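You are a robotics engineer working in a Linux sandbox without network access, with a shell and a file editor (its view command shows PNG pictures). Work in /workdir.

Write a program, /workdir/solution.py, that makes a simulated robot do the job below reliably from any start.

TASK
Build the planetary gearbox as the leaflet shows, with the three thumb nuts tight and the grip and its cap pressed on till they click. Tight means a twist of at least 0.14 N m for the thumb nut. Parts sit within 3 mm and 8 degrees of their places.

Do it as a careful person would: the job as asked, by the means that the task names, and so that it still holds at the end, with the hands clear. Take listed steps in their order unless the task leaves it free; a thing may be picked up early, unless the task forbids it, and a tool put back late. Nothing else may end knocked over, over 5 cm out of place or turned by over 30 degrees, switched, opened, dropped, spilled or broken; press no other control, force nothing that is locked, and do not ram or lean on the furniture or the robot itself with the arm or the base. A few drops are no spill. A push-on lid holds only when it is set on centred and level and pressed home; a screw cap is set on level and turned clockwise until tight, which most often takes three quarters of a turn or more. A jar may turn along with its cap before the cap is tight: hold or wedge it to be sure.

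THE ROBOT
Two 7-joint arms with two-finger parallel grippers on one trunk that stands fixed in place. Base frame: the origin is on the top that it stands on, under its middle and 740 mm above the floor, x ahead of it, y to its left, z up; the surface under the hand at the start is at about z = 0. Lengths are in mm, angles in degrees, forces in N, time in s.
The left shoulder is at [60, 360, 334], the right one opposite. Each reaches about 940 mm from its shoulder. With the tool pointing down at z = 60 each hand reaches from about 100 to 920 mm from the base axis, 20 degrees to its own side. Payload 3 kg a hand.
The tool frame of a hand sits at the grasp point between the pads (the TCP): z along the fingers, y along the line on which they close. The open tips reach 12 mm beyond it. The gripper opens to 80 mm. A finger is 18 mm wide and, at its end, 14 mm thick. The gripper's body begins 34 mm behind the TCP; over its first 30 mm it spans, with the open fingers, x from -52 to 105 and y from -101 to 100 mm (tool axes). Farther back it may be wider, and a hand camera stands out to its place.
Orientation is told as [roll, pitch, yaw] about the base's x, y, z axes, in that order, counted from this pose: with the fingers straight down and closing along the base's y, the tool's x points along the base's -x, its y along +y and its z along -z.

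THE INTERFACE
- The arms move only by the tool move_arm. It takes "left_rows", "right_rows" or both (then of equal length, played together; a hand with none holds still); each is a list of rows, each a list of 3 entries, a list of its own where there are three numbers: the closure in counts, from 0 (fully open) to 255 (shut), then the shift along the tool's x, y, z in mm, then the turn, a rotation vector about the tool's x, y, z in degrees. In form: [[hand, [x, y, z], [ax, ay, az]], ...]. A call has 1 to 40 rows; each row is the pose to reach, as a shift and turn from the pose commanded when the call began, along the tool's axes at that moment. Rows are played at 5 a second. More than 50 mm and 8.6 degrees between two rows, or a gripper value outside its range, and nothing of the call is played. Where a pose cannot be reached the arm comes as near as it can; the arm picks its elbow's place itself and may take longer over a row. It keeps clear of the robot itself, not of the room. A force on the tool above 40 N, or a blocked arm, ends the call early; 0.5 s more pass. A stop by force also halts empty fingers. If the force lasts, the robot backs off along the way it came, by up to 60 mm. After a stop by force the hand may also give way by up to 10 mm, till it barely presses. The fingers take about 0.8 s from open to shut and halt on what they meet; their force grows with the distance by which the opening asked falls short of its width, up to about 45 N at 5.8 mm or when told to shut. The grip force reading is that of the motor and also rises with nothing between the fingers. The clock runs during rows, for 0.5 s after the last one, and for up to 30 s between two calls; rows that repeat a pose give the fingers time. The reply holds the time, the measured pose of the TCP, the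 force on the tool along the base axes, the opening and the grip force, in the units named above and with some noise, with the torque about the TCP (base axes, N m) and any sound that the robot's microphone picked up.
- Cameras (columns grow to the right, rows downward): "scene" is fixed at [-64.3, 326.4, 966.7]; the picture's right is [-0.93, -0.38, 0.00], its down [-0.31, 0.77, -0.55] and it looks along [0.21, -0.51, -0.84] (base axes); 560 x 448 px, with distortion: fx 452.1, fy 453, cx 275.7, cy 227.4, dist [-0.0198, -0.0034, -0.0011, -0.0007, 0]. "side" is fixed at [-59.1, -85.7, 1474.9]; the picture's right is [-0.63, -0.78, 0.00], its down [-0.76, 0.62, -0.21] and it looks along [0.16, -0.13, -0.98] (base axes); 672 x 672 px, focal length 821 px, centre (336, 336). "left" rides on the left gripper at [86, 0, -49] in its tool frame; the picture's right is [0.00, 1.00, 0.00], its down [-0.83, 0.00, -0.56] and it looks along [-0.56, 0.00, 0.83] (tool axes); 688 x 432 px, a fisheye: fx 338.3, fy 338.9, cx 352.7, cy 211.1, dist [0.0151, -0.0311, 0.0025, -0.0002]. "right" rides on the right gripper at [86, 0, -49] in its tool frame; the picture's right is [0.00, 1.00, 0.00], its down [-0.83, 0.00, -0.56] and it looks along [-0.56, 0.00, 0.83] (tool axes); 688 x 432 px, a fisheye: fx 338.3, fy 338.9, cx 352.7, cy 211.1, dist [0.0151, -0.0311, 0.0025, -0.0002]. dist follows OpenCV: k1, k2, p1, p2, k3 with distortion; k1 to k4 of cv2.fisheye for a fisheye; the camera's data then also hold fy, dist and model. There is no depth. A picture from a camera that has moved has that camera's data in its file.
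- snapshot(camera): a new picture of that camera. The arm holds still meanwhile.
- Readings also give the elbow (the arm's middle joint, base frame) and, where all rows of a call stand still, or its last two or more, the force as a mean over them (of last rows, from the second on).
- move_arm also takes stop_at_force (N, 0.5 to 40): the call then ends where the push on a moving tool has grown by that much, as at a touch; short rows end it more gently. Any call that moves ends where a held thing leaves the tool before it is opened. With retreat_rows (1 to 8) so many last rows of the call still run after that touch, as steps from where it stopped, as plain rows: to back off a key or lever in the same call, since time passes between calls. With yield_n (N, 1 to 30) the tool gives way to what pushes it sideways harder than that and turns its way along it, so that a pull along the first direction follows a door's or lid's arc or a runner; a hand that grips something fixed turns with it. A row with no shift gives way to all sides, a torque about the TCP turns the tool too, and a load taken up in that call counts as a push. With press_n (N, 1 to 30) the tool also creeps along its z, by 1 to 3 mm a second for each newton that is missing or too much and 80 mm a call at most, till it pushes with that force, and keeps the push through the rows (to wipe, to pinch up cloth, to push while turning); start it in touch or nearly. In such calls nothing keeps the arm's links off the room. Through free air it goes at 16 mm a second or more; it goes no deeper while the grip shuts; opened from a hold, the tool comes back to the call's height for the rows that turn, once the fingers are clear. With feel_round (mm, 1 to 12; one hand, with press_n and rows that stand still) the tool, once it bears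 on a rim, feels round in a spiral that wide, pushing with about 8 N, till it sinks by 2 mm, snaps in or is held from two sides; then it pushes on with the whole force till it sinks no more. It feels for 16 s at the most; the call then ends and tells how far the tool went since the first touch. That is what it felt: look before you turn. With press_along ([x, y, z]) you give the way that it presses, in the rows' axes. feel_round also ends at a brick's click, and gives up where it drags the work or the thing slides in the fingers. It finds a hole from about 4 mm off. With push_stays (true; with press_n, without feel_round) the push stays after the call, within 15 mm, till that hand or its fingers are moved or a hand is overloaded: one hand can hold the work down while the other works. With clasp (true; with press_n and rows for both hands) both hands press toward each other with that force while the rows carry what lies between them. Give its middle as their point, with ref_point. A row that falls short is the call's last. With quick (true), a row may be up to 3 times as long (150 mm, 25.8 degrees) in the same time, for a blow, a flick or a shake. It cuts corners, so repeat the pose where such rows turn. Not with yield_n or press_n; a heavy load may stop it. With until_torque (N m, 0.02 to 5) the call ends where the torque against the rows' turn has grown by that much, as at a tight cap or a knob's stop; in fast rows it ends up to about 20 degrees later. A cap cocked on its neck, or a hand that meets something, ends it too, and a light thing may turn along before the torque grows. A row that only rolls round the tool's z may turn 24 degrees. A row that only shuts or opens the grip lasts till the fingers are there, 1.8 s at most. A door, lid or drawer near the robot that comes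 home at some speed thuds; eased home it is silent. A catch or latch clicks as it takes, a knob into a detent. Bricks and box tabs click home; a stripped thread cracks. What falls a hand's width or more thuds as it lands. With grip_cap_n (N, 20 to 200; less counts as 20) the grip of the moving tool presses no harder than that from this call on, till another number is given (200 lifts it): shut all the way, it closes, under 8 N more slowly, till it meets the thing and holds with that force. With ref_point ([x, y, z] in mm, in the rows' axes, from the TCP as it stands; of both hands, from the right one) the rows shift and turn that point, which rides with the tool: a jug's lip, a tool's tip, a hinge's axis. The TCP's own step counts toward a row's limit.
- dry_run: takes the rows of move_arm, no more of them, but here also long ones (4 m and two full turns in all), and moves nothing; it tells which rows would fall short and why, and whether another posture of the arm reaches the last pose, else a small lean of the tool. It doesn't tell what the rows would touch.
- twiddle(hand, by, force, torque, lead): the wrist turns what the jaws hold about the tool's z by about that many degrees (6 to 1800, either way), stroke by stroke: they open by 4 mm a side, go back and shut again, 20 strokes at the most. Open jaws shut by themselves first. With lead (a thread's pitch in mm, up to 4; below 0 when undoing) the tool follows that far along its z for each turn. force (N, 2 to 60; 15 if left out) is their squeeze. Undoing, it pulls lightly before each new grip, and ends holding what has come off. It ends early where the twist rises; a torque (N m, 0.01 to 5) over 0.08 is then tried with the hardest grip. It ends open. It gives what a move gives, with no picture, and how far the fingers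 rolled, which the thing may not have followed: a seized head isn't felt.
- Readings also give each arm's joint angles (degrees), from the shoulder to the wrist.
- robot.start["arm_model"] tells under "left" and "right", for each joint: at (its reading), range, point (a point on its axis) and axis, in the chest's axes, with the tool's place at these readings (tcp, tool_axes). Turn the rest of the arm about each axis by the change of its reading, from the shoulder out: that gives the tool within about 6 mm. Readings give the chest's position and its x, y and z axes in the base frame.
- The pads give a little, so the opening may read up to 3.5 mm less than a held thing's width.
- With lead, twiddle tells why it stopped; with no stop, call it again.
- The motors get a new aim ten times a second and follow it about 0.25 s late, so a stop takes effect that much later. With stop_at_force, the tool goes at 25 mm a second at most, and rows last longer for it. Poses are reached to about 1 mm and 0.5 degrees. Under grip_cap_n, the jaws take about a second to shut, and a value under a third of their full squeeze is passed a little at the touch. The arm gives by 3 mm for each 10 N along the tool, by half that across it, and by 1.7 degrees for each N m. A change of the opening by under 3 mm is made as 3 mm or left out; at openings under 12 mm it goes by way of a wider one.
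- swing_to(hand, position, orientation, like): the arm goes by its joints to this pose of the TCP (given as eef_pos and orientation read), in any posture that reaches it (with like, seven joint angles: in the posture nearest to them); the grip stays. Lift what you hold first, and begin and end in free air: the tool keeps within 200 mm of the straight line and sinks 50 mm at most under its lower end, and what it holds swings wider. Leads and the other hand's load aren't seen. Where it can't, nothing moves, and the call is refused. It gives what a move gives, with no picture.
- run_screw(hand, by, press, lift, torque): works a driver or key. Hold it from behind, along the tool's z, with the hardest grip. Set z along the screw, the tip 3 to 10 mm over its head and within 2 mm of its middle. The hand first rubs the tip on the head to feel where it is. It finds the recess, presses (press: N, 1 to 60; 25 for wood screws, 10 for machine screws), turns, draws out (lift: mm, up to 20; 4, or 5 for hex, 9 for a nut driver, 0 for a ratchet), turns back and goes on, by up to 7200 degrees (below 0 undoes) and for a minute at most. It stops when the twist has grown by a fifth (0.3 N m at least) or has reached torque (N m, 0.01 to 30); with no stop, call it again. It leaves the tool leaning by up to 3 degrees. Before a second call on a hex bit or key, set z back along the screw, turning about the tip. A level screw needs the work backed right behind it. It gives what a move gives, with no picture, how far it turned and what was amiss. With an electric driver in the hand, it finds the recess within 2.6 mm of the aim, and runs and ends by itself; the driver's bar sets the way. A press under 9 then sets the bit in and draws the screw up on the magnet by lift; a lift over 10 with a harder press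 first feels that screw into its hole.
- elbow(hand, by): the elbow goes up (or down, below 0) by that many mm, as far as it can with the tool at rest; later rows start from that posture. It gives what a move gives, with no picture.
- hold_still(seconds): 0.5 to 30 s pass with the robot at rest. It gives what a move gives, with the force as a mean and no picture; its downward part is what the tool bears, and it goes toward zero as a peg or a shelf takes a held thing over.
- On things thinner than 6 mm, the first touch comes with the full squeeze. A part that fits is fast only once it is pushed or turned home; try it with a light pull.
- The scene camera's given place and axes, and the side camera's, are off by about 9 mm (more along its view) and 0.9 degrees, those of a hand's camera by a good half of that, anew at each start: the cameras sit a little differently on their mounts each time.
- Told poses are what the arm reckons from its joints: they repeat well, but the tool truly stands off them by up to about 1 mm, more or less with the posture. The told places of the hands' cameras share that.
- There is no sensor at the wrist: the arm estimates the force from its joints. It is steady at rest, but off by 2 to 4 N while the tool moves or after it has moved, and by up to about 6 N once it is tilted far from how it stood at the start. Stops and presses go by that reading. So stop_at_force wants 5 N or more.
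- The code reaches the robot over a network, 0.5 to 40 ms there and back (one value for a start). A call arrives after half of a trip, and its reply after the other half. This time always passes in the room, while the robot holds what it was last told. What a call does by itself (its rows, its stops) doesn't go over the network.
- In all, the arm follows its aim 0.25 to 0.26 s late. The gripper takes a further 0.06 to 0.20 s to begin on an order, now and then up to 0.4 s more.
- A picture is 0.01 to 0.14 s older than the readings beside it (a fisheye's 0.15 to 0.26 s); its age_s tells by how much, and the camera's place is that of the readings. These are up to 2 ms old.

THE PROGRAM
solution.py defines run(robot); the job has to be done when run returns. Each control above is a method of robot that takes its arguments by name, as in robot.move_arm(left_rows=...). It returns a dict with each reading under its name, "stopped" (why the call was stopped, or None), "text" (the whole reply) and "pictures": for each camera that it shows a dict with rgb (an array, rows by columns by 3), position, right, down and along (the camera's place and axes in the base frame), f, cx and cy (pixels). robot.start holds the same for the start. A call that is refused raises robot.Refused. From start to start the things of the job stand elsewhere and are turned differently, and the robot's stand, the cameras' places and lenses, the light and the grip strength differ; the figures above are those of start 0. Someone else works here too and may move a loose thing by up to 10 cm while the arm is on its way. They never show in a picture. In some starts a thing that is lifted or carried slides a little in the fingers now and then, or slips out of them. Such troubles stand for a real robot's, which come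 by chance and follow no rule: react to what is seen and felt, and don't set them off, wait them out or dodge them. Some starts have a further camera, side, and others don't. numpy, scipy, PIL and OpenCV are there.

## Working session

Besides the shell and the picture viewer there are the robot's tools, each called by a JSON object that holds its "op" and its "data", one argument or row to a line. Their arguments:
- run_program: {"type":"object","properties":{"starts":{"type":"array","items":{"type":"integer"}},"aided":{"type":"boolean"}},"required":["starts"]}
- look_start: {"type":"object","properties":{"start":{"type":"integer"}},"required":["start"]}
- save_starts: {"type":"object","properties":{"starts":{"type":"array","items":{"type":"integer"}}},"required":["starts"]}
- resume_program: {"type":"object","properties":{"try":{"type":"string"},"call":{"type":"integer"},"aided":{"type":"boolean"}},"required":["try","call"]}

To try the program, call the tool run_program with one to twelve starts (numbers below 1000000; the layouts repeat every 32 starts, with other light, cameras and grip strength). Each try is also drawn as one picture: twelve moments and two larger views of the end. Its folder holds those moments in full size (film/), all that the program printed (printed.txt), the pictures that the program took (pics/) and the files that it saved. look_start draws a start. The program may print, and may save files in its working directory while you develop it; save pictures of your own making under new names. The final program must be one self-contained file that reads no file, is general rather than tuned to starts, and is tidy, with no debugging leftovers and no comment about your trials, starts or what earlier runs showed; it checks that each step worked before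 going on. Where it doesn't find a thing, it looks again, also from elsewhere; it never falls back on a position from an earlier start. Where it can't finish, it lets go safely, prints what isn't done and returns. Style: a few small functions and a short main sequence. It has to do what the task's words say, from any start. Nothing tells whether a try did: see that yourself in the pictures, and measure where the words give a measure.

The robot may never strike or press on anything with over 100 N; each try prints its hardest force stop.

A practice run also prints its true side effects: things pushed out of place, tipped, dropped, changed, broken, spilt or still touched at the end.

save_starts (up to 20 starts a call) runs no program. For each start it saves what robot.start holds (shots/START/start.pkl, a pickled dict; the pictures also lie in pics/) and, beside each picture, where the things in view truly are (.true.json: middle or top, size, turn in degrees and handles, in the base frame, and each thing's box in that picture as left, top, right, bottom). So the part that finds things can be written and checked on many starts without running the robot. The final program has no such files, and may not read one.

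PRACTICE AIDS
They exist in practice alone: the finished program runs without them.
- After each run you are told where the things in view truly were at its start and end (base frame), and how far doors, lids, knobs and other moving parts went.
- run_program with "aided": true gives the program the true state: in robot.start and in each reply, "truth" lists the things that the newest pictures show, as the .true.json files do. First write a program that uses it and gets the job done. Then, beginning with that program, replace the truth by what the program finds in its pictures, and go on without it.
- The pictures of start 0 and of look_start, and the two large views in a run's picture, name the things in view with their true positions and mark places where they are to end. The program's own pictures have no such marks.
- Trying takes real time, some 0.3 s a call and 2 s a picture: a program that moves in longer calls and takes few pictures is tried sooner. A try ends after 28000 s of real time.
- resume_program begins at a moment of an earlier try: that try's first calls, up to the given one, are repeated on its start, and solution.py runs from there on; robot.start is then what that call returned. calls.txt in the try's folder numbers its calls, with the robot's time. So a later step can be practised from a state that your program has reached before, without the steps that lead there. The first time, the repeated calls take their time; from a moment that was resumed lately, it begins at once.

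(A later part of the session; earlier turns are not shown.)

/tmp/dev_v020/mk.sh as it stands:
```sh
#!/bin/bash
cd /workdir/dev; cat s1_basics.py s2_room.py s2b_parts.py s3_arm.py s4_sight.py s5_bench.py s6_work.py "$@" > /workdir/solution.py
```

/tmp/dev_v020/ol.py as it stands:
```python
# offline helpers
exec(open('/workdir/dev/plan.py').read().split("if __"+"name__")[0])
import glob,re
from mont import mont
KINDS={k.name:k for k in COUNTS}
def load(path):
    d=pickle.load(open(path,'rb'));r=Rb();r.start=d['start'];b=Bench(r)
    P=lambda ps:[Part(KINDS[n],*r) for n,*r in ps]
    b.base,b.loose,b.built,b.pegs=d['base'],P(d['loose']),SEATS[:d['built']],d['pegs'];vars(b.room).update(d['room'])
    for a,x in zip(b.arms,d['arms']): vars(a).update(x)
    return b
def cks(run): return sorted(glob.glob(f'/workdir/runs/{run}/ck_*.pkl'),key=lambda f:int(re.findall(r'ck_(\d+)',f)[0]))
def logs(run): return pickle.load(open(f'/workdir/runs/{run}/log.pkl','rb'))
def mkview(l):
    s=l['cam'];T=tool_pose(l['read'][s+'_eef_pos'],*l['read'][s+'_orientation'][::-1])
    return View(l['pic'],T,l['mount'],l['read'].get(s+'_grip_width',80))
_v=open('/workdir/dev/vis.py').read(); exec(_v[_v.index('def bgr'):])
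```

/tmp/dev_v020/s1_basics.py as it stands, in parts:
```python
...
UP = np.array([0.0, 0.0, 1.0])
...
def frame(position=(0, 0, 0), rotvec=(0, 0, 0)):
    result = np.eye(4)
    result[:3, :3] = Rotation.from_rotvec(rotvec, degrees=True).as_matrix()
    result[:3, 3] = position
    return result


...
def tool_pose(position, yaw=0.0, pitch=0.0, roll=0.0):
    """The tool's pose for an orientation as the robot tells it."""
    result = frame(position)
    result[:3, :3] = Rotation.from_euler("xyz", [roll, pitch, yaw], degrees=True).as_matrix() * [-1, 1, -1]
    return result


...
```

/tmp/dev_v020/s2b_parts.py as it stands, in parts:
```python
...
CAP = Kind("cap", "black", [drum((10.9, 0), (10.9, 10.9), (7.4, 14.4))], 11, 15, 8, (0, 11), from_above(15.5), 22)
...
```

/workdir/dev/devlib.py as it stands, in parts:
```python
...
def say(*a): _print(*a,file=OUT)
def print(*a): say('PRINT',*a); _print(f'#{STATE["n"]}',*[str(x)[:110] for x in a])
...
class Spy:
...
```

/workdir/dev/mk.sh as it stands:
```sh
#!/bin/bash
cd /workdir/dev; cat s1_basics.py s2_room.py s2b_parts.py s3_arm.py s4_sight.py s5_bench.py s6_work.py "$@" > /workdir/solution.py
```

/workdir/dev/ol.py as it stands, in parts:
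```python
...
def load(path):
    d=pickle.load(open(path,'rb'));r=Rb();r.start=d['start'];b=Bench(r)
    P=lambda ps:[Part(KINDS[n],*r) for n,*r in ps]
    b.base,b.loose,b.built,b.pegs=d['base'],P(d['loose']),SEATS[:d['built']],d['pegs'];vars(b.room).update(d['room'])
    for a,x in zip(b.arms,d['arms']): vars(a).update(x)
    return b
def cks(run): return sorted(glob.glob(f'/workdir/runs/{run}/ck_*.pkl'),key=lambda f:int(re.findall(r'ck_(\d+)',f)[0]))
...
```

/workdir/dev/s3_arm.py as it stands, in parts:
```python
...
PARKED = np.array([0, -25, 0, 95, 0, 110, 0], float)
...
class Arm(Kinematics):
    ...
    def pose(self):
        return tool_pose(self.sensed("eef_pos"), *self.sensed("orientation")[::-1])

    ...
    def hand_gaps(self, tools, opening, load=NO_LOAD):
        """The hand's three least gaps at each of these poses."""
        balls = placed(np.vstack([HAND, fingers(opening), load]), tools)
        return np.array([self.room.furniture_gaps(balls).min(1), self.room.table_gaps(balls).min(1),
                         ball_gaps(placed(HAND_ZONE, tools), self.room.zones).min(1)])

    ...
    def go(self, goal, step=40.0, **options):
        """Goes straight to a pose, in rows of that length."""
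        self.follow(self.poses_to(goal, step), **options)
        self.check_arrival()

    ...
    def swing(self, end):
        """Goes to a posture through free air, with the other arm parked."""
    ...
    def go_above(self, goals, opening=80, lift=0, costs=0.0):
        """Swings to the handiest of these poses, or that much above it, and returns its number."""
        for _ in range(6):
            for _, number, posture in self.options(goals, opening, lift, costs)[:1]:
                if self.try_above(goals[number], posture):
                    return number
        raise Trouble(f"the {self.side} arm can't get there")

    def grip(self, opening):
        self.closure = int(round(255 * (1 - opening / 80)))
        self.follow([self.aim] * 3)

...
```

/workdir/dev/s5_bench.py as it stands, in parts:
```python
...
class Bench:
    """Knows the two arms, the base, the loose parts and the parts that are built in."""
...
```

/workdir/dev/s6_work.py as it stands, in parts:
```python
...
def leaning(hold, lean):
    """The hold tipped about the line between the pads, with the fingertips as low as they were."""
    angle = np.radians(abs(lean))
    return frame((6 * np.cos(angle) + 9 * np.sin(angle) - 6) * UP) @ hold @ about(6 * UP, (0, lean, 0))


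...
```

{"op": "run_program", "data": {
  "starts": [128,133,135,138,144,159,103,127,147],
  "aided": true
}}

```text
start 128: the program ran to its end; ended at 1435 s after 840 calls; force stops 0; side effects: none; picture: runs/021_start128/film.png
truly, at the start (base frame, mm): skate bearing middle [340.0, -405.0, 19.0], turned -126.0 degrees; skate bearing middle [319.0, -434.0, 19.0], turned -126.0 degrees; skate bearing middle [298.0, -464.0, 19.0], turned -126.0 degrees; skate bearing middle [277.0, -493.0, 19.0], turned -126.0 degrees; sun gear middle [433.0, -442.0, 23.0], turned -86.0 degrees; planet gear middle [158.0, -186.0, 12.0], turned -99.0 degrees; planet gear middle [128.0, -560.0, 12.0], turned 65.0 degrees; planet gear middle [468.0, -115.0, 12.0], turned -98.0 degrees; ring gear middle [284.0, -42.0, 8.0], turned -90.0 degrees; three-armed bridge middle [464.0, 55.0, 13.0], turned 149.0 degrees; thumb nut middle [211.0, 238.0, 7.0], turned -95.0 degrees; thumb nut middle [104.0, -109.0, 7.0], turned 113.0 degrees; thumb nut middle [141.0, 5.0, 7.0], turned 150.0 degrees; hand grip middle [445.0, -580.0, 18.0], turned -3.0 degrees; centre cap middle [484.0, -221.0, 8.0], turned -61.0 degrees; bearing holder middle [308.0, -449.0, 10.0], turned -126.0 degrees
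truly, at the end (base frame, mm): skate bearing middle [340.0, -200.0, 18.0], turned -111.0 degrees; skate bearing middle [382.0, -200.0, 18.0], turned 69.0 degrees; skate bearing middle [319.0, -163.0, 18.0], turned -112.0 degrees; skate bearing middle [319.0, -236.0, 18.0], turned -95.0 degrees; sun gear middle [340.0, -200.0, 36.0], turned -60.0 degrees; planet gear middle [319.0, -163.0, 26.0], turned -90.0 degrees; planet gear middle [319.0, -236.0, 26.0], turned 119.0 degrees; planet gear middle [382.0, -200.0, 26.0], turned -90.0 degrees; ring gear middle [340.0, -200.0, 20.0], turned -100.0 degrees; three-armed bridge middle [335.0, -209.0, 34.0], turned 150.0 degrees; thumb nut middle [319.0, -236.0, 54.0], turned -180.0 degrees; thumb nut middle [382.0, -200.0, 54.0], turned 156.0 degrees; thumb nut middle [319.0, -164.0, 54.0], turned -149.0 degrees; hand grip middle [340.0, -200.0, 65.0], turned 30.0 degrees; centre cap middle [340.0, -200.0, 83.0], turned -76.0 degrees
#837 built

start 133: the program ran to its end; ended at 1280 s after 753 calls; force stops 0; side effects: none; picture: runs/021_start133/film.png
truly, at the start (base frame, mm): skate bearing middle [247.0, -32.0, 19.0], turned -65.0 degrees; skate bearing middle [263.0, -64.0, 19.0], turned -65.0 degrees; skate bearing middle [278.0, -97.0, 19.0], turned -65.0 degrees; skate bearing middle [293.0, -129.0, 19.0], turned -65.0 degrees; sun gear middle [110.0, 10.0, 23.0], turned -10.0 degrees; planet gear middle [156.0, -264.0, 12.0], turned -115.0 degrees; planet gear middle [56.0, -94.0, 12.0], turned 108.0 degrees; planet gear middle [429.0, -192.0, 12.0], turned 77.0 degrees; ring gear middle [319.0, 349.0, 8.0], turned -133.0 degrees; three-armed bridge middle [394.0, -31.0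, 13.0], turned 103.0 degrees; thumb nut middle [205.0, 524.0, 7.0], turned 86.0 degrees; thumb nut middle [203.0, 150.0, 7.0], turned -172.0 degrees; thumb nut middle [120.0, 88.0, 7.0], turned -158.0 degrees; hand grip middle [244.0, 53.0, 18.0], turned -39.0 degrees; centre cap middle [312.0, -312.0, 8.0], turned -110.0 degrees; gearbox leaflet middle [627.0, 126.0, 133.0], turned -94.0 degrees
truly, at the end (base frame, mm): skate bearing middle [382.0, 100.0, 18.0], turned -32.0 degrees; skate bearing middle [319.0, 136.0, 18.0], turned -56.0 degrees; skate bearing middle [340.0, 100.0, 18.0], turned -65.0 degrees; skate bearing middle [319.0, 64.0, 18.0], turned -79.0 degrees; sun gear middle [340.0, 100.0, 36.0], turned 30.0 degrees; planet gear middle [319.0, 64.0, 26.0], turned 30.0 degrees; planet gear middle [319.0, 136.0, 26.0], turned -89.0 degrees; planet gear middle [382.0, 100.0, 26.0], turned 118.0 degrees; ring gear middle [340.0, 100.0, 20.0], turned -150.0 degrees; three-armed bridge middle [335.0, 91.0, 34.0], turned 150.0 degrees; thumb nut middle [319.0, 64.0, 54.0], turned -18.0 degrees; thumb nut middle [382.0, 100.0, 54.0], turned 159.0 degrees; thumb nut middle [319.0, 136.0, 54.0], turned 172.0 degrees; hand grip middle [340.0, 100.0, 65.0], turned 60.0 degrees; centre cap middle [340.0, 100.0, 83.0], turned -80.0 degrees
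#409 Trying again, since the planet gear is not between the fingers.
#750 built

start 135: the program ran to its end; ended at 1161 s after 677 calls; force stops 0; side effects: none; picture: runs/021_start135/film.png
truly, at the start (base frame, mm): skate bearing middle [177.0, -68.0, 19.0], turned -74.0 degrees; skate bearing middle [187.0, -102.0, 19.0], turned -74.0 degrees; skate bearing middle [197.0, -137.0, 19.0], turned -74.0 degrees; skate bearing middle [207.0, -171.0, 19.0], turned -74.0 degrees; sun gear middle [218.0, 12.0, 23.0], turned -122.0 degrees; planet gear middle [353.0, -108.0, 12.0], turned 178.0 degrees; planet gear middle [453.0, -236.0, 12.0], turned 147.0 degrees; planet gear middle [352.0, -23.0, 12.0], turned -136.0 degrees; ring gear middle [213.0, 345.0, 8.0], turned -14.0 degrees; three-armed bridge middle [429.0, 225.0, 13.0], turned -16.0 degrees; thumb nut middle [57.0, 467.0, 7.0], turned 18.0 degrees; thumb nut middle [434.0, 522.0, 7.0], turned -180.0 degrees; thumb nut middle [425.0, 423.0, 7.0], turned -86.0 degrees; hand grip middle [264.0, -277.0, 18.0], turned -165.0 degrees; centre cap middle [276.0, -157.0, 8.0], turned 80.0 degrees; gearbox leaflet middle [634.0, 100.0, 133.0], turned -90.0 degrees
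truly, at the end (base frame, mm): skate bearing middle [382.0, 100.0, 18.0], turned -30.0 degrees; skate bearing middle [319.0, 136.0, 18.0], turned -43.0 degrees; skate bearing middle [340.0, 100.0, 18.0], turned -59.0 degrees; skate bearing middle [319.0, 63.0, 18.0], turned -82.0 degrees; sun gear middle [340.0, 100.0, 36.0], turned -60.0 degrees; planet gear middle [319.0, 137.0, 26.0], turned -180.0 degrees; planet gear middle [319.0, 64.0, 26.0], turned 88.0 degrees; planet gear middle [382.0, 100.0, 26.0], turned -90.0 degrees; ring gear middle [340.0, 101.0, 20.0], turned 20.0 degrees; three-armed bridge middle [335.0, 109.0, 34.0], turned 30.0 degrees; thumb nut middle [319.0, 64.0, 54.0], turned -59.0 degrees; thumb nut middle [319.0, 136.0, 54.0], turned 123.0 degrees; thumb nut middle [382.0, 100.0, 54.0], turned -132.0 degrees; hand grip middle [340.0, 100.0, 65.0], turned -60.0 degrees; centre cap middle [340.0, 100.0, 83.0], turned 95.0 degrees
#354 Trying again, since the ring gear has tipped in the fingers.
#675 built

start 138: the program ran to its end; ended at 1219 s after 723 calls; force stops 0; side effects: none; picture: runs/021_start138/film.png
truly, at the start (base frame, mm): skate bearing middle [258.0, -61.0, 19.0], turned -102.0 degrees; skate bearing middle [250.0, -96.0, 19.0], turned -102.0 degrees; skate bearing middle [243.0, -132.0, 19.0], turned -102.0 degrees; skate bearing middle [235.0, -167.0, 19.0], turned -102.0 degrees; sun gear middle [344.0, -106.0, 23.0], turned 59.0 degrees; planet gear middle [424.0, -283.0, 12.0], turned -24.0 degrees; planet gear middle [497.0, -237.0, 12.0], turned -87.0 degrees; planet gear middle [127.0, -65.0, 12.0], turned 128.0 degrees; ring gear middle [312.0, 388.0, 8.0], turned 118.0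 degrees; three-armed bridge middle [456.0, -55.0, 13.0], turned -125.0 degrees; thumb nut middle [509.0, 382.0, 7.0], turned -24.0 degrees; thumb nut middle [296.0, 212.0, 7.0], turned -67.0 degrees; thumb nut middle [466.0, 245.0, 7.0], turned -158.0 degrees; hand grip middle [213.0, -278.0, 18.0], turned -130.0 degrees; centre cap middle [328.0, 5.0, 8.0], turned -106.0 degrees; gearbox leaflet middle [639.0, 102.0, 133.0], turned -92.0 degrees
truly, at the end (base frame, mm): skate bearing middle [340.0, 100.0, 18.0], turned -101.0 degrees; skate bearing middle [382.0, 100.0, 18.0], turned -123.0 degrees; skate bearing middle [319.0, 137.0, 18.0], turned -74.0 degrees; skate bearing middle [319.0, 64.0, 18.0], turned -127.0 degrees; sun gear middle [340.0, 100.0, 36.0], turned 60.0 degrees; planet gear middle [319.0, 137.0, 26.0], turned 2.0 degrees; planet gear middle [382.0, 100.0, 26.0], turned -31.0 degrees; planet gear middle [319.0, 64.0, 26.0], turned 30.0 degrees; ring gear middle [340.0, 99.0, 20.0], turned 110.0 degrees; three-armed bridge middle [351.0, 100.0, 34.0], turned -90.0 degrees; thumb nut middle [319.0, 64.0, 54.0], turned -2.0 degrees; thumb nut middle [382.0, 100.0, 54.0], turned -96.0 degrees; thumb nut middle [319.0, 136.0, 54.0], turned -145.0 degrees; hand grip middle [340.0, 100.0, 65.0], turned 0.0 degrees; centre cap middle [340.0, 100.0, 83.0], turned -49.0 degrees
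#507 Trying again, since stopped in row 4 (left hand): the held thing left the tool; the commanded pose is now the 
#720 built

start 144: the program ran to its end; ended at 1551 s after 757 calls; force stops 0; side effects: none; picture: runs/021_start144/film.png
truly, at the start (base frame, mm): skate bearing middle [252.0, -343.0, 19.0], turned -89.0 degrees; skate bearing middle [252.0, -379.0, 19.0], turned -89.0 degrees; skate bearing middle [253.0, -415.0, 19.0], turned -89.0 degrees; skate bearing middle [253.0, -451.0, 19.0], turned -89.0 degrees; sun gear middle [387.0, -490.0, 23.0], turned 58.0 degrees; planet gear middle [455.0, -392.0, 12.0], turned 59.0 degrees; planet gear middle [474.0, -487.0, 12.0], turned 156.0 degrees; planet gear middle [193.0, -208.0, 12.0], turned 53.0 degrees; ring gear middle [184.0, -59.0, 8.0], turned 17.0 degrees; three-armed bridge middle [385.0, 10.0, 13.0], turned -124.0 degrees; thumb nut middle [289.0, 168.0, 7.0], turned -35.0 degrees; thumb nut middle [156.0, 146.0, 7.0], turned 149.0 degrees; thumb nut middle [374.0, 187.0, 7.0], turned -143.0 degrees; hand grip middle [54.0, -510.0, 18.0], turned -113.0 degrees; centre cap middle [172.0, -368.0, 8.0], turned 114.0 degrees; gearbox leaflet middle [630.0, -234.0, 133.0], turned -89.0 degrees
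truly, at the end (base frame, mm): skate bearing middle [382.0, -200.0, 18.0], turned 4.0 degrees; skate bearing middle [319.0, -163.0, 18.0], turned 46.0 degrees; skate bearing middle [340.0, -200.0, 18.0], turned -90.0 degrees; skate bearing middle [319.0, -237.0, 18.0], turned -104.0 degrees; sun gear middle [340.0, -200.0, 36.0], turned 150.0 degrees; planet gear middle [382.0, -200.0, 26.0], turned 60.0 degrees; planet gear middle [319.0, -236.0, 26.0], turned 149.0 degrees; planet gear middle [319.0, -163.0, 26.0], turned 90.0 degrees; ring gear middle [339.0, -200.0, 20.0], turned 10.0 degrees; three-armed bridge middle [351.0, -200.0, 34.0], turned -90.0 degrees; thumb nut middle [382.0, -200.0, 54.0], turned -66.0 degrees; thumb nut middle [319.0, -164.0, 54.0], turned 44.0 degrees; thumb nut middle [319.0, -236.0, 54.0], turned 28.0 degrees; hand grip middle [340.0, -200.0, 65.0], turned 30.0 degrees; centre cap middle [172.0, -368.0, 8.0], turned 114.0 degrees
#748 Trying again, since no hand can take the cap.
#748 Trying again, since no hand can take the cap.
#748 Trying again, since no hand can take the cap.
#748 Trying again, since no hand can take the cap.
#748 Trying again, since no hand can take the cap.
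#748 Trying again, since no hand can take the cap.
#748 Trying again, since no hand can take the cap.
#748 Trying again, since no hand can take the cap.
#748 Trying again, since no hand can take the cap.
#748 Trying again, since no hand can take the cap.
#748 Trying again, since no hand can take the cap.
#748 Trying again, since no hand can take the cap.
#748 Trying again, since no hand can take the cap.
#748 Trying again, since no hand can take the cap.
#748 Trying again, since no hand can take the cap.
#748 Trying again, since no hand can take the cap.
#748 Stopped, since the cap could not be brought to its place. Built 14

start 159: the program ran to its end; ended at 1510 s after 900 calls; force stops 0; side effects: none; picture: runs/021_start159/film.png
truly, at the start (base frame, mm): skate bearing middle [219.0, -217.0, 19.0], turned -92.0 degrees; skate bearing middle [218.0, -253.0, 19.0], turned -92.0 degrees; skate bearing middle [217.0, -289.0, 19.0], turned -92.0 degrees; skate bearing middle [215.0, -325.0, 19.0], turned -92.0 degrees; sun gear middle [314.0, -159.0, 23.0], turned -161.0 degrees; planet gear middle [117.0, -107.0, 12.0], turned -107.0 degrees; planet gear middle [300.0, -254.0, 12.0], turned 117.0 degrees; planet gear middle [275.0, -436.0, 12.0], turned -38.0 degrees; ring gear middle [252.0, 179.0, 8.0], turned 71.0 degrees; three-armed bridge middle [311.0, 439.0, 13.0], turned -7.0 degrees; thumb nut middle [276.0, 313.0, 7.0], turned 51.0 degrees; thumb nut middle [119.0, 239.0, 7.0], turned 123.0 degrees; thumb nut middle [453.0, 235.0, 7.0], turned -100.0 degrees; hand grip middle [433.0, -39.0, 18.0], turned 89.0 degrees; centre cap middle [18.0, -256.0, 8.0], turned 120.0 degrees; printed pot middle [610.0, -470.0, 35.0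], turned -90.0 degrees
truly, at the end (base frame, mm): skate bearing middle [290.0, -50.0, 18.0], turned -61.0 degrees; skate bearing middle [332.0, -50.0, 18.0], turned -16.0 degrees; skate bearing middle [269.0, -13.0, 18.0], turned -33.0 degrees; skate bearing middle [269.0, -86.0, 18.0], turned -11.0 degrees; sun gear middle [290.0, -50.0, 36.0], turned -150.0 degrees; planet gear middle [332.0, -50.0, 26.0], turned -30.0 degrees; planet gear middle [269.0, -14.0, 26.0], turned 122.0 degrees; planet gear middle [269.0, -86.0, 26.0], turned -90.0 degrees; ring gear middle [290.0, -51.0, 20.0], turned 20.0 degrees; three-armed bridge middle [285.0, -41.0, 34.0], turned 30.0 degrees; thumb nut middle [332.0, -50.0, 54.0], turned 37.0 degrees; thumb nut middle [269.0, -86.0, 54.0], turned 144.0 degrees; thumb nut middle [269.0, -14.0, 54.0], turned -27.0 degrees; hand grip middle [290.0, -50.0, 65.0], turned 88.0 degrees; centre cap middle [18.0, -256.0, 8.0], turned 120.0 degrees
#245 Trying again, since stopped in row 4 (left hand): the held thing left the tool; the commanded pose is now the 
#436 Trying again, since stopped in row 5 (left hand): the held thing left the tool; the commanded pose is now the 
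#552 Trying again, since stopped (left hand): the held thing left the tool; the commanded pose is now the measured 
#858 Trying again, since no hand gets at the cap.
#890 Trying again, since no hand can take the cap.
#890 Trying again, since no hand can take the cap.
#890 Trying again, since no hand can take the cap.
#890 Trying again, since no hand can take the cap.
#890 Trying again, since no hand can take the cap.
#890 Trying again, since no hand can take the cap.
#890 Trying again, since no hand can take the cap.
#890 Trying again, since no hand can take the cap.
#890 Trying again, since no hand can take the cap.
#890 Trying again, since no hand can take the cap.
#890 Trying again, since no hand can take the cap.
#890 Trying again, since no hand can take the cap.
#890 Trying again, since no hand can take the cap.
#890 Trying again, since no hand can take the cap.
#890 Trying again, since no hand can take the cap.
#890 Stopped, since the cap could not be brought to its place. Built 14

start 103: the program ran to its end; ended at 1630 s after 1045 calls; force stops 0; side effects: none; picture: runs/021_start103/film.png
truly, at the start (base frame, mm): skate bearing middle [177.0, -68.0, 19.0], turned -74.0 degrees; skate bearing middle [187.0, -102.0, 19.0], turned -74.0 degrees; skate bearing middle [197.0, -137.0, 19.0], turned -74.0 degrees; skate bearing middle [207.0, -171.0, 19.0], turned -74.0 degrees; sun gear middle [218.0, 12.0, 23.0], turned -122.0 degrees; planet gear middle [353.0, -108.0, 12.0], turned 178.0 degrees; planet gear middle [453.0, -236.0, 12.0], turned 147.0 degrees; planet gear middle [352.0, -23.0, 12.0], turned -136.0 degrees; ring gear middle [213.0, 345.0, 8.0], turned -14.0 degrees; three-armed bridge middle [429.0, 225.0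, 13.0], turned -16.0 degrees; thumb nut middle [434.0, 522.0, 7.0], turned -180.0 degrees; thumb nut middle [425.0, 423.0, 7.0], turned -86.0 degrees; hand grip middle [264.0, -277.0, 18.0], turned -165.0 degrees; centre cap middle [276.0, -157.0, 8.0], turned 80.0 degrees; gearbox leaflet middle [634.0, 100.0, 133.0], turned -90.0 degrees; printed pot middle [660.0, -320.0, 35.0], turned -90.0 degrees
truly, at the end (base frame, mm): skate bearing middle [382.0, 100.0, 18.0], turned -34.0 degrees; skate bearing middle [319.0, 136.0, 18.0], turned -43.0 degrees; skate bearing middle [319.0, 64.0, 18.0], turned 42.0 degrees; skate bearing middle [340.0, 100.0, 18.0], turned -58.0 degrees; sun gear middle [340.0, 100.0, 36.0], turned -119.0 degrees; planet gear middle [319.0, 64.0, 26.0], turned 180.0 degrees; planet gear middle [319.0, 136.0, 26.0], turned -119.0 degrees; planet gear middle [382.0, 100.0, 26.0], turned 178.0 degrees; ring gear middle [340.0, 99.0, 20.0], turned -40.0 degrees; three-armed bridge middle [335.0, 109.0, 34.0], turned 30.0 degrees; thumb nut middle [319.0, 64.0, 54.0], turned 73.0 degrees; thumb nut middle [382.0, 100.0, 54.0], turned 119.0 degrees; thumb nut middle [319.0, 136.0, 54.0], turned -128.0 degrees; hand grip middle [340.0, 100.0, 65.0], turned -119.0 degrees; centre cap middle [340.0, 100.0, 83.0], turned 110.0 degrees
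#129 Trying again, since stopped (left hand): the held thing left the tool; the commanded pose is now the measured 
#158 Trying again, since the bearing is not between the fingers.
#204 Trying again, since the fingers met something beside the bearing.
#513 Trying again, since the ring gear has tipped in the fingers.
#520 Trying again, since the ring gear has left the fingers.
#593 Trying again, since the ring gear does not go into its place.
#786 Trying again, since stopped (left hand): the held thing left the tool; the commanded pose is now the measured 
#825 Trying again, since stopped in row 4 (left hand): the held thing left the tool; the commanded pose is now the 
#868 Trying again, since the fingers met something beside the thumb nut.
#1034 built

start 127: the program ran to its end; ended at 1401 s after 781 calls; force stops 0; side effects: none; picture: runs/021_start127/film.png
truly, at the start (base frame, mm): skate bearing middle [219.0, -217.0, 19.0], turned -92.0 degrees; skate bearing middle [218.0, -253.0, 19.0], turned -92.0 degrees; skate bearing middle [216.0, -289.0, 19.0], turned -92.0 degrees; skate bearing middle [215.0, -325.0, 19.0], turned -92.0 degrees; sun gear middle [314.0, -159.0, 23.0], turned -161.0 degrees; planet gear middle [117.0, -108.0, 12.0], turned -107.0 degrees; planet gear middle [299.0, -254.0, 12.0], turned 117.0 degrees; planet gear middle [275.0, -437.0, 12.0], turned -38.0 degrees; ring gear middle [252.0, 179.0, 8.0], turned 71.0 degrees; three-armed bridge middle [311.0, 439.0, 13.0], turned -7.0 degrees; thumb nut middle [277.0, 313.0, 7.0], turned 51.0 degrees; thumb nut middle [119.0, 239.0, 7.0], turned 123.0 degrees; thumb nut middle [453.0, 235.0, 7.0], turned -100.0 degrees; hand grip middle [433.0, -39.0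, 18.0], turned 89.0 degrees; gearbox leaflet middle [582.0, 6.0, 133.0], turned -91.0 degrees; printed pot middle [610.0, -470.0, 35.0], turned -90.0 degrees
truly, at the end (base frame, mm): skate bearing middle [332.0, -50.0, 18.0], turned -1.0 degrees; skate bearing middle [269.0, -14.0, 18.0], turned -36.0 degrees; skate bearing middle [269.0, -86.0, 18.0], turned -17.0 degrees; sun gear middle [290.0, -50.0, 36.0], turned -151.0 degrees; planet gear middle [332.0, -50.0, 26.0], turned -30.0 degrees; planet gear middle [269.0, -14.0, 26.0], turned 120.0 degrees; planet gear middle [269.0, -86.0, 26.0], turned 60.0 degrees; ring gear middle [290.0, -50.0, 20.0], turned 50.0 degrees; three-armed bridge middle [301.0, -50.0, 34.0], turned -90.0 degrees; thumb nut middle [269.0, -14.0, 54.0], turned 24.0 degrees; thumb nut middle [269.0, -86.0, 54.0], turned 138.0 degrees; thumb nut middle [332.0, -50.0, 54.0], turned -115.0 degrees; hand grip middle [290.0, -50.0, 65.0], turned 150.0 degrees; centre cap middle [18.0, -256.0, 8.0], turned 120.0 degrees
#327 Trying again, since the planet gear is not between the fingers.
#741 Trying again, since no hand gets at the cap.
#773 Trying again, since no hand can take the cap.
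#773 Trying again, since no hand can take the cap.
#773 Trying again, since no hand can take the cap.
#773 Trying again, since no hand can take the cap.
#773 Trying again, since no hand can take the cap.
#773 Trying again, since no hand can take the cap.
#773 Trying again, since no hand can take the cap.
#773 Trying again, since no hand can take the cap.
#773 Trying again, since no hand can take the cap.
#773 Trying again, since no hand can take the cap.
#773 Trying again, since no hand can take the cap.
#773 Trying again, since no hand can take the cap.
#773 Trying again, since no hand can take the cap.
#773 Trying again, since no hand can take the cap.
#773 Trying again, since no hand can take the cap.
#773 Stopped, since the cap could not be brought to its place. Built 14

start 147: the program ran to its end; ended at 1250 s after 696 calls; force stops 0; side effects: none; picture: runs/021_start147/film.png
truly, at the start (base frame, mm): skate bearing middle [161.0, -223.0, 19.0], turned -54.0 degrees; skate bearing middle [182.0, -252.0, 19.0], turned -54.0 degrees; skate bearing middle [203.0, -281.0, 19.0], turned -54.0 degrees; skate bearing middle [225.0, -310.0, 19.0], turned -54.0 degrees; sun gear middle [344.0, -505.0, 23.0], turned 133.0 degrees; planet gear middle [410.0, -309.0, 12.0], turned -142.0 degrees; planet gear middle [285.0, -394.0, 12.0], turned 157.0 degrees; planet gear middle [170.0, -83.0, 12.0], turned -51.0 degrees; ring gear middle [189.0, 107.0, 8.0], turned -126.0 degrees; three-armed bridge middle [383.0, 67.0, 13.0], turned -129.0 degrees; thumb nut middle [184.0, 305.0, 7.0], turned -116.0 degrees; thumb nut middle [532.0, 279.0, 7.0], turned -74.0 degrees; thumb nut middle [281.0, 297.0, 7.0], turned -162.0 degrees; hand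 grip middle [431.0, -140.0, 18.0], turned 10.0 degrees; centre cap middle [359.0, -410.0, 8.0], turned -119.0 degrees; gearbox leaflet middle [635.0, 31.0, 133.0], turned -90.0 degrees
truly, at the end (base frame, mm): skate bearing middle [382.0, -50.0, 18.0], turned -11.0 degrees; skate bearing middle [319.0, -14.0, 18.0], turned -9.0 degrees; skate bearing middle [319.0, -86.0, 18.0], turned 28.0 degrees; skate bearing middle [340.0, -50.0, 18.0], turned 83.0 degrees; sun gear middle [340.0, -50.0, 36.0], turned -153.0 degrees; planet gear middle [382.0, -50.0, 26.0], turned -149.0 degrees; planet gear middle [318.0, -86.0, 26.0], turned 119.0 degrees; planet gear middle [319.0, -13.0, 26.0], turned -28.0 degrees; ring gear middle [340.0, -49.0, 20.0], turned -20.0 degrees; three-armed bridge middle [351.0, -50.0, 34.0], turned -90.0 degrees; thumb nut middle [319.0, -86.0, 54.0], turned -132.0 degrees; thumb nut middle [319.0, -14.0, 54.0], turned -149.0 degrees; thumb nut middle [382.0, -50.0, 54.0], turned 153.0 degrees; hand grip middle [340.0, -50.0, 65.0], turned 90.0 degrees; centre cap middle [340.0, -50.0, 83.0], turned 151.0 degrees
#689 built
```

```bash
cd /workdir/runs; awk '/seat 14/{f=1} f' 021_start159/out.txt | grep -v "grip t" | sed 's/ F .*//; s/would fall short: row \([0-9]*\)[0-9, ]*/short from \1 /' | cut -c1-230 | head -40; python3 - <<'E'
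exec(open('/workdir/dev/ol.py').read())
b=load(cks('021_start144')[-1]);print([(p.kind.name,p.pose[:3,3]) for p in b.loose],b.pegs)
E
```

```text
CHECKPOINT 801 seat 14 cap
PLAN cap [  16.43 -255.8     0.  ] 1.00 right cost 12.8 lean 54 open 34 suits False
#803 r swing approach t1355.2 [157.4, -69.8, 134.3] [-2.4, 22.8, 53.9]
#804 r swing approach t1356.5 [25.3, -219.6, 88.1] [0.1, 54.0, 75.1]
#805 dry right hand short from 4 (row 4: the arm would meet the robot's body; short by 12.0 mm and 0.0 degrees; no clear posture reaches the last pose from here; it does with the tool turned b
PLAN cap [  16.43 -255.8     0.  ] 1.00 right cost 12.8 lean 54 open 34 suits False
#807 r swing approach t1360.1 [26.8, -219.9, 87.4] [0.2, 53.9, 75.0]
#808 dry right hand short from 4 (row 4: the arm would meet the robot's body; short by 12.0 mm and 0.0 degrees; no clear posture reaches the last pose from here; it does with the tool turned b
PLAN cap [  16.43 -255.8     0.  ] 1.00 right cost 12.9 lean 54 open 34 suits False
#810 r swing approach t1363.6 [26.8, -219.8, 87.4] [0.2, 53.9, 75.1]
#811 dry right hand short from 4 (row 4: the arm would meet the robot's body; short by 12.0 mm and 0.0 degrees; no clear posture reaches the last pose from here; it does with the tool turned b
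PLAN cap [  16.43 -255.8     0.  ] 1.00 right cost 13.2 lean 54 open 34 suits False
#813 r swing approach t1366.7 [26.9, -219.8, 87.4] [0.1, 53.9, 75.0]
#814 dry right hand short from 4 (row 4: the arm would meet the robot's body; short by 12.0 mm and 0.0 degrees; no clear posture reaches the last pose from here; it does with the tool turned b
PLAN cap [  16.43 -255.8     0.  ] 1.00 right cost 13.5 lean 54 open 34 suits False
#816 r swing approach t1370.9 [28.9, -230.0, 82.5] [-2.6, 56.3, 73.0]
#817 r swing approach t1373.0 [25.9, -219.9, 87.7] [-0.2, 54.1, 74.9]
#818 dry right hand short from 4 (row 4: the arm would meet the robot's body; short by 12.0 mm and 0.0 degrees; no clear posture reaches the last pose from here; it does with the tool turned b
PLAN cap [  16.43 -255.8     0.  ] 1.00 right cost 13.5 lean 54 open 34 suits False
#820 r swing approach t1376.4 [26.1, -220.1, 87.8] [-0.2, 54.2, 74.9]
#821 dry right hand short from 4 (row 4: the arm would meet the robot's body; short by 12.0 mm and 0.0 degrees; no clear posture reaches the last pose from here; it does with the tool turned b
PLAN cap [  16.43 -255.8     0.  ] 1.00 right cost 14.4 lean 54 open 80 suits False
#822 REFUSED swing_to it found no way there; nothing moved
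#823 dry right hand short from 9 (row 9: the arm would meet the robot's bo
PLAN cap [  16.43 -255.8     0.  ] 1.00 right cost 16.0 lean 48 open 80 suits False
#825 r swing approach t1383.1 [34.0, -206.1, 89.4] [-5.8, 53.5, 68.8]
#826 r swing approach t1384.5 [1.1, -216.3, 87.6] [-0.1, 47.7, 74.9]
#827 dry right hand short from 4 (row 4: the arm would meet the robot's body; short by 13.0 mm and 0.0 degrees; another posture of the arm reaches the last pose)
PLAN cap [  16.43 -255.8     0.  ] 1.00 right cost 16.0 lean 48 open 80 suits False
#829 r swing approach t1388.7 [0.9, -215.4, 88.4] [-0.1, 47.8, 74.9]
#830 dry right hand short from 4 (row 4: the arm would meet the robot's body; short by 13.0 mm and 0.0 degrees; another posture of the arm reaches the last pose)
PLAN cap [  16.43 -255.8     0.  ] 1.00 right cost 16.8 lean 54 open 80 suits False
#832 r swing approach t1392.5 [-7.1, -224.9, 85.0] [2.7, 53.6, 77.0]
#833 r swing approach t1394.2 [2.4, -213.1, 87.2] [0.1, 54.1, 75.1]
#834 dry right hand short from 4 (row 4: the arm would meet the robot's body; short by 10.0 mm and 0.0 degrees; another posture of the arm reaches the last pose)
PLAN cap [  16.43 -255.8     0.  ] 1.00 right cost 17.2 lean 48 open 34 suits False
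#836 r swing approach t1399.2 [-12.8, -217.4, 94.1] [10.1, 52.6, 83.0]
#837 r swing approach t1402.1 [25.0, -222.4, 88.0] [0.1, 48.1, 75.2]
#838 dry right hand short from 3 (row 3: the arm would meet the robot's body; short by 3.0 mm and 0.0 degrees; no clear posture reaches the last pose from here; it does with the tool turned
PLAN cap [  16.43 -255.8     0.  ] 1.00 right cost 17.2 lean 48 open 80 suits False
[('cap', array([ 171.2, -367.2,    0. ]))] [array([ 252.9, -412.1]), array([ 252. , -379.1]), array([ 252. , -342.5]), array([ 254.3, -448.1])]
```

```bash
cd /workdir/dev; cat > e15.py <<'E'
def rel(a,g):
    c=np.linalg.inv(a.aim)@g;return [a.closure,c[:3,3].tolist(),Rotation.from_matrix(c[:3,:3]).as_rotvec(degrees=True).tolist()]
def run(robot):
    b=Bench(Spy(robot));b.room.wall=650;b.room.leaflet=frame((480,-6,0));b.room.leaflet_reach=600
    b.room.drums=np.array([[0,0,2000,70.]])
    for a in b.arms: a.go(frame((-30,0,70))@a.aim);a.swing(PARKED);a.grip(80)
    R,L=b.arms;res=[];t0=time.time()
    case=int(abs(robot.start['left_eef_pos'][0]*10+robot.start['right_eef_pos'][1]*10))%2
    for c,phi in (((17.5,-256),112),((172,-368),-4)):
      for a in (R,L):
        if a is L and phi<0: continue
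        a.go_above([tool_pose((230,-200,200),y) for y in (-30,0,30,60)])
        for dyaw in range(-60,61,10):
          for lean in (-36,-30,48,54,57):
            for y in (-28,-14,0,14,28):
                if y*dyaw*np.sign(lean)*SIGN<0: continue
                g=frame((*c,0),(phi+dyaw+180*(lean<0)+TURN)*UP)@leaning(CAP.holds[0],lean)@frame((0,y,0))
                gaps=a.hand_gaps(g[None],80)[:,0]
                if gaps[2]<-16: continue
                txt=robot.dry_run(**{a.side+'_rows':[rel(a,g)]})['text']
                res.append(dict(c=c,side=a.side,dyaw=dyaw,lean=lean,y=y,g=g,gaps=gaps,txt=txt))
        say(c,a.side,len(res),time.time()-t0);pickle.dump(res,open('probe.pkl','wb'))
SIGN=0;TURN=0
E
python3 - <<'E'
exec(open('/workdir/dev/ol.py').read())
b=load(cks('021_start159')[-1]);a=b.arms[0];b.room.drums=np.array([[0,0,1,1.]])
for c,phi in (((17.5,-256),112),((172,-368),-4)):
  for lean in (-36,-30,54,57):
    print(c,lean)
    for y in (-28,0,28):
        G=np.array([frame((*c,0),(phi+d+180*(lean<0))*UP)@leaning(CAP.holds[0],lean)@frame((0,y,0)) for d in range(-60,61,10)])
        g=a.hand_gaps(G,80);print(y,g[2].round().astype(int),g[1].round().astype(int))
print(G[6])
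E
```

```text
(17.5, -256) -36
-28 [ -28  -20  -12   -4   -3   -7  -15  -27  -40  -55  -72  -88 -103] [-16 -16 -16 -16 -16 -16 -16 -19 -20 -33 -44 -54 -62]
0 [-42 -29 -17  -7  -6  -7 -15 -27 -39 -52 -65 -77 -88] [-16 -16 -16 -16 -16 -16 -16 -19 -19 -19 -26 -41 -56]
28 [-47 -31 -19 -13  -6  -7 -14 -22 -31 -39 -48 -56 -63] [-22 -16 -16 -16 -16 -16 -16 -16 -16 -16 -16 -26 -36]
(17.5, -256) -30
-28 [ -32  -24  -16   -9  -10  -13  -19  -31  -44  -59  -75  -91 -105] [ -3   0   3   7   4  -5 -16 -19 -20 -33 -45 -54 -63]
0 [-46 -34 -22 -14 -13 -12 -19 -31 -43 -55 -68 -79 -89] [ -7  -1   4   6  -1  -9 -16 -19 -19 -20 -32 -46 -56]
28 [-52 -36 -26 -20 -14 -11 -18 -26 -34 -42 -50 -57 -64] [-23 -10   3   2  -1  -4  -7 -10 -12 -13 -19 -30 -39]
(17.5, -256) 54
-28 [-34 -18  -9  -5  -1 -17 -13 -13 -22 -32 -41 -51 -61] [-22  -9   4   3   0  -3  -6  -9 -11 -13 -14 -15 -27]
0 [-29 -16  -4   6 -13 -14  -6 -17 -30 -43 -57 -70 -84] [ -6   0   7   7   0  -8 -15 -20 -20 -20 -24 -28 -44]
28 [-17  -8   0 -11 -18   0  -6 -17 -31 -46 -63 -80 -97] [ -2   1   4   6   7  -4 -15 -20 -20 -32 -44 -53 -58]
(17.5, -256) 57
-28 [-32 -16  -4   0  -4 -26 -19 -12 -21 -30 -40 -50 -60] [-21  -9  -4  -4  -6  -7  -6  -9 -11 -13 -14 -14 -26]
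0 [-27 -14  -2   5 -21 -22  -4 -16 -29 -42 -56 -69 -83] [ -6  -4  -4  -5  -6  -8 -15 -20 -20 -20 -24 -28 -42]
28 [-15  -6   2 -18 -26  -5  -4 -16 -29 -45 -62 -79 -96] [ -4  -4  -5  -7  -6  -4 -15 -20 -20 -32 -44 -53 -58]
(172, -368) -36
-28 [-25 -17  -9  -1   5   2  -1  -5 -10 -17 -23 -32 -47] [-16 -16 -16 -16 -16 -16 -16 -16 -16 -16 -16 -16 -22]
0 [-34 -22 -11  -5  -4  -2  -2  -3  -5  -8 -19 -31 -43] [-16 -16 -16 -16 -16 -16 -16 -16 -16 -16 -16 -16 -16]
28 [-36 -25 -18 -12  -6  -2   1   4   1  -7 -15 -23 -31] [-22 -16 -16 -16 -16 -16 -16 -16 -16 -16 -16 -16 -16]
(172, -368) -30
-28 [-29 -21 -13  -6  -2  -5  -8 -12 -18 -24 -30 -36 -52] [  4  13  17  17  17  17  17  17  17  16   3 -10 -22]
0 [-39 -27 -15 -12 -11 -10  -9 -11 -12 -13 -24 -36 -48] [-7 -1  7 15 17 17 17 17 17 15  7 -1 -7]
28 [-41 -31 -25 -19 -13  -9  -6  -2  -4 -11 -19 -27 -35] [-22 -10   3  16  17  17  17  17  17  17  17  13   4]
(172, -368) 54
-28 [-23 -13 -10  -6  -1   3   7  12  13   6  -2 -11 -20] [-21  -9   4   7   7   7   7   7   7   7   7   7   7]
0 [-21  -9   2   3   2   2   2   2   3   3  -6 -18 -30] [-6  0  7  7  7  7  7  7  7  7  7  0 -6]
28 [-13  -4   4  11  13   9   4   0  -5  -9 -12 -19 -34] [  7   7   7   7   7   7   7   7   7   7   4  -9 -21]
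(172, -368) 57
-28 [-21  -9  -5  -1   4   8  13  16  15   8   0  -9 -18] [-21  -9  -4  -4  -4  -4  -4  -4  -4  -4  -4  -4  -4]
0 [-19  -7   4   7   8   8   8   8   7   7  -4 -16 -28] [-6 -4 -4 -4 -4 -4 -4 -4 -4 -4 -4 -4 -6]
28 [-11  -2   6  13  17  14  10   5   1  -4  -8 -16 -31] [ -4  -4  -4  -4  -4  -4  -4  -4  -4  -4  -4  -9 -21]
[[  -0.5    0.1   -0.8  179. ]
 [   0.     1.     0.1 -340.4]
 [   0.8    0.    -0.5   17.6]
 [   0.     0.     0.     1. ]]
```

```bash
cd /workdir/dev; sed -i 's/for lean in (-36,-30,48,54,57):/for lean in (-33,-27,42,48,54):/; s/if gaps\[2\]<-16: continue/if gaps[2]<-16 or gaps[1]<-8: continue/; s/b.room.drums=np.array(\[\[0,0,2000,70.\]\])/b.room.drums=np.array([[0,0,1,1.]])/; s/range(-60,61,10)/range(-60,61,7)/' e15.py; sed -i 's/^    for a in b.arms: a.go(frame((-30,0,70))@a.aim);a.swing(PARKED);a.grip(80)/    b.room.drums=np.array([[0,0,2000,70.]])\n&/; s/^        for dyaw in/        b.room.drums=np.array([[0,0,1,1.]])\n&/' e15.py; ./mk.sh devlib.py e15.py
```

```text
(no output)
```

{"op": "run_program", "data": {
  "starts": [159],
  "aided": true
}}

```text
start 159: the program crashed; ended at 7 s after 6 calls; force stops 0; side effects: none; picture: runs/022_start159/film.png
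truly, at the start (base frame, mm): skate bearing middle [219.0, -217.0, 19.0], turned -92.0 degrees; skate bearing middle [218.0, -253.0, 19.0], turned -92.0 degrees; skate bearing middle [217.0, -289.0, 19.0], turned -92.0 degrees; skate bearing middle [215.0, -325.0, 19.0], turned -92.0 degrees; sun gear middle [314.0, -159.0, 23.0], turned -161.0 degrees; planet gear middle [117.0, -107.0, 12.0], turned -107.0 degrees; planet gear middle [300.0, -254.0, 12.0], turned 117.0 degrees; planet gear middle [275.0, -436.0, 12.0], turned -38.0 degrees; ring gear middle [252.0, 179.0, 8.0], turned 71.0 degrees; three-armed bridge middle [311.0, 439.0, 13.0], turned -7.0 degrees; thumb nut middle [276.0, 313.0, 7.0], turned 51.0 degrees; thumb nut middle [119.0, 239.0, 7.0], turned 123.0 degrees; thumb nut middle [453.0, 235.0, 7.0], turned -100.0 degrees; hand grip middle [433.0, -39.0, 18.0], turned 89.0 degrees; centre cap middle [18.0, -256.0, 8.0], turned 120.0 degrees; printed pot middle [610.0, -470.0, 35.0], turned -90.0 degrees
truly, at the end (base frame, mm): skate bearing middle [219.0, -217.0, 19.0], turned -92.0 degrees; skate bearing middle [218.0, -253.0, 19.0], turned -92.0 degrees; skate bearing middle [217.0, -289.0, 19.0], turned -92.0 degrees; skate bearing middle [215.0, -325.0, 19.0], turned -92.0 degrees; sun gear middle [314.0, -159.0, 23.0], turned -161.0 degrees; planet gear middle [117.0, -107.0, 12.0], turned -107.0 degrees; planet gear middle [300.0, -254.0, 12.0], turned 117.0 degrees; planet gear middle [275.0, -436.0, 12.0], turned -38.0 degrees; ring gear middle [252.0, 179.0, 8.0], turned 71.0 degrees; three-armed bridge middle [311.0, 439.0, 13.0], turned -7.0 degrees; thumb nut middle [276.0, 313.0, 7.0], turned 51.0 degrees; thumb nut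 middle [119.0, 239.0, 7.0], turned 123.0 degrees; thumb nut middle [453.0, 235.0, 7.0], turned -100.0 degrees; hand grip middle [433.0, -39.0, 18.0], turned 89.0 degrees; centre cap middle [18.0, -256.0, 8.0], turned 120.0 degrees
Traceback (most recent call last):
  File "solution.py", line 1549, in run
    a.go_above([tool_pose((230,-200,200),y) for y in (-30,0,30,60)])
    ~~~~~~~~~~^^^^^^^^^^^^^^^^^^^^^^^^^^^^^^^^^^^^^^^^^^^^^^^^^^^^^^
  File "solution.py", line 587, in go_above
    raise Trouble(f"the {self.side} arm can't get there")
<run_path>.Trouble: the right arm can't get there
```

```bash
cd /workdir/dev; sed -i 's/tool_pose((230,-200,200),y)/tool_pose((330,-100,250),y)/' e15.py; ./mk.sh devlib.py e15.py
```

```text
(no output)
```

{"op": "run_program", "data": {
  "starts": [159],
  "aided": true
}}

```text
start 159: the program ran to its end; ended at 23 s after 478 calls; force stops 0; side effects: none; picture: runs/023_start159/film.png
truly, at the start (base frame, mm): skate bearing middle [219.0, -217.0, 19.0], turned -92.0 degrees; skate bearing middle [218.0, -253.0, 19.0], turned -92.0 degrees; skate bearing middle [217.0, -289.0, 19.0], turned -92.0 degrees; skate bearing middle [215.0, -325.0, 19.0], turned -92.0 degrees; sun gear middle [314.0, -159.0, 23.0], turned -161.0 degrees; planet gear middle [117.0, -107.0, 12.0], turned -107.0 degrees; planet gear middle [300.0, -254.0, 12.0], turned 117.0 degrees; planet gear middle [275.0, -436.0, 12.0], turned -38.0 degrees; ring gear middle [252.0, 179.0, 8.0], turned 71.0 degrees; three-armed bridge middle [311.0, 439.0, 13.0], turned -7.0 degrees; thumb nut middle [276.0, 313.0, 7.0], turned 51.0 degrees; thumb nut middle [119.0, 239.0, 7.0], turned 123.0 degrees; thumb nut middle [453.0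, 235.0, 7.0], turned -100.0 degrees; hand grip middle [433.0, -39.0, 18.0], turned 89.0 degrees; centre cap middle [18.0, -256.0, 8.0], turned 120.0 degrees; printed pot middle [610.0, -470.0, 35.0], turned -90.0 degrees
truly, at the end (base frame, mm): skate bearing middle [219.0, -217.0, 19.0], turned -92.0 degrees; skate bearing middle [218.0, -253.0, 19.0], turned -92.0 degrees; skate bearing middle [217.0, -289.0, 19.0], turned -92.0 degrees; skate bearing middle [215.0, -325.0, 19.0], turned -92.0 degrees; sun gear middle [314.0, -159.0, 23.0], turned -161.0 degrees; planet gear middle [117.0, -107.0, 12.0], turned -107.0 degrees; planet gear middle [300.0, -254.0, 12.0], turned 117.0 degrees; planet gear middle [275.0, -436.0, 12.0], turned -38.0 degrees; ring gear middle [252.0, 179.0, 8.0], turned 71.0 degrees; three-armed bridge middle [311.0, 439.0, 13.0], turned -7.0 degrees; thumb nut middle [276.0, 313.0, 7.0], turned 51.0 degrees; thumb nut middle [119.0, 239.0, 7.0], turned 123.0 degrees; thumb nut middle [453.0, 235.0, 7.0], turned -100.0 degrees; hand grip middle [433.0, -39.0, 18.0], turned 89.0 degrees; centre cap middle [18.0, -256.0, 8.0], turned 120.0 degrees; gearbox leaflet middle [582.0, 6.0, 133.0], turned -91.0 degrees
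```

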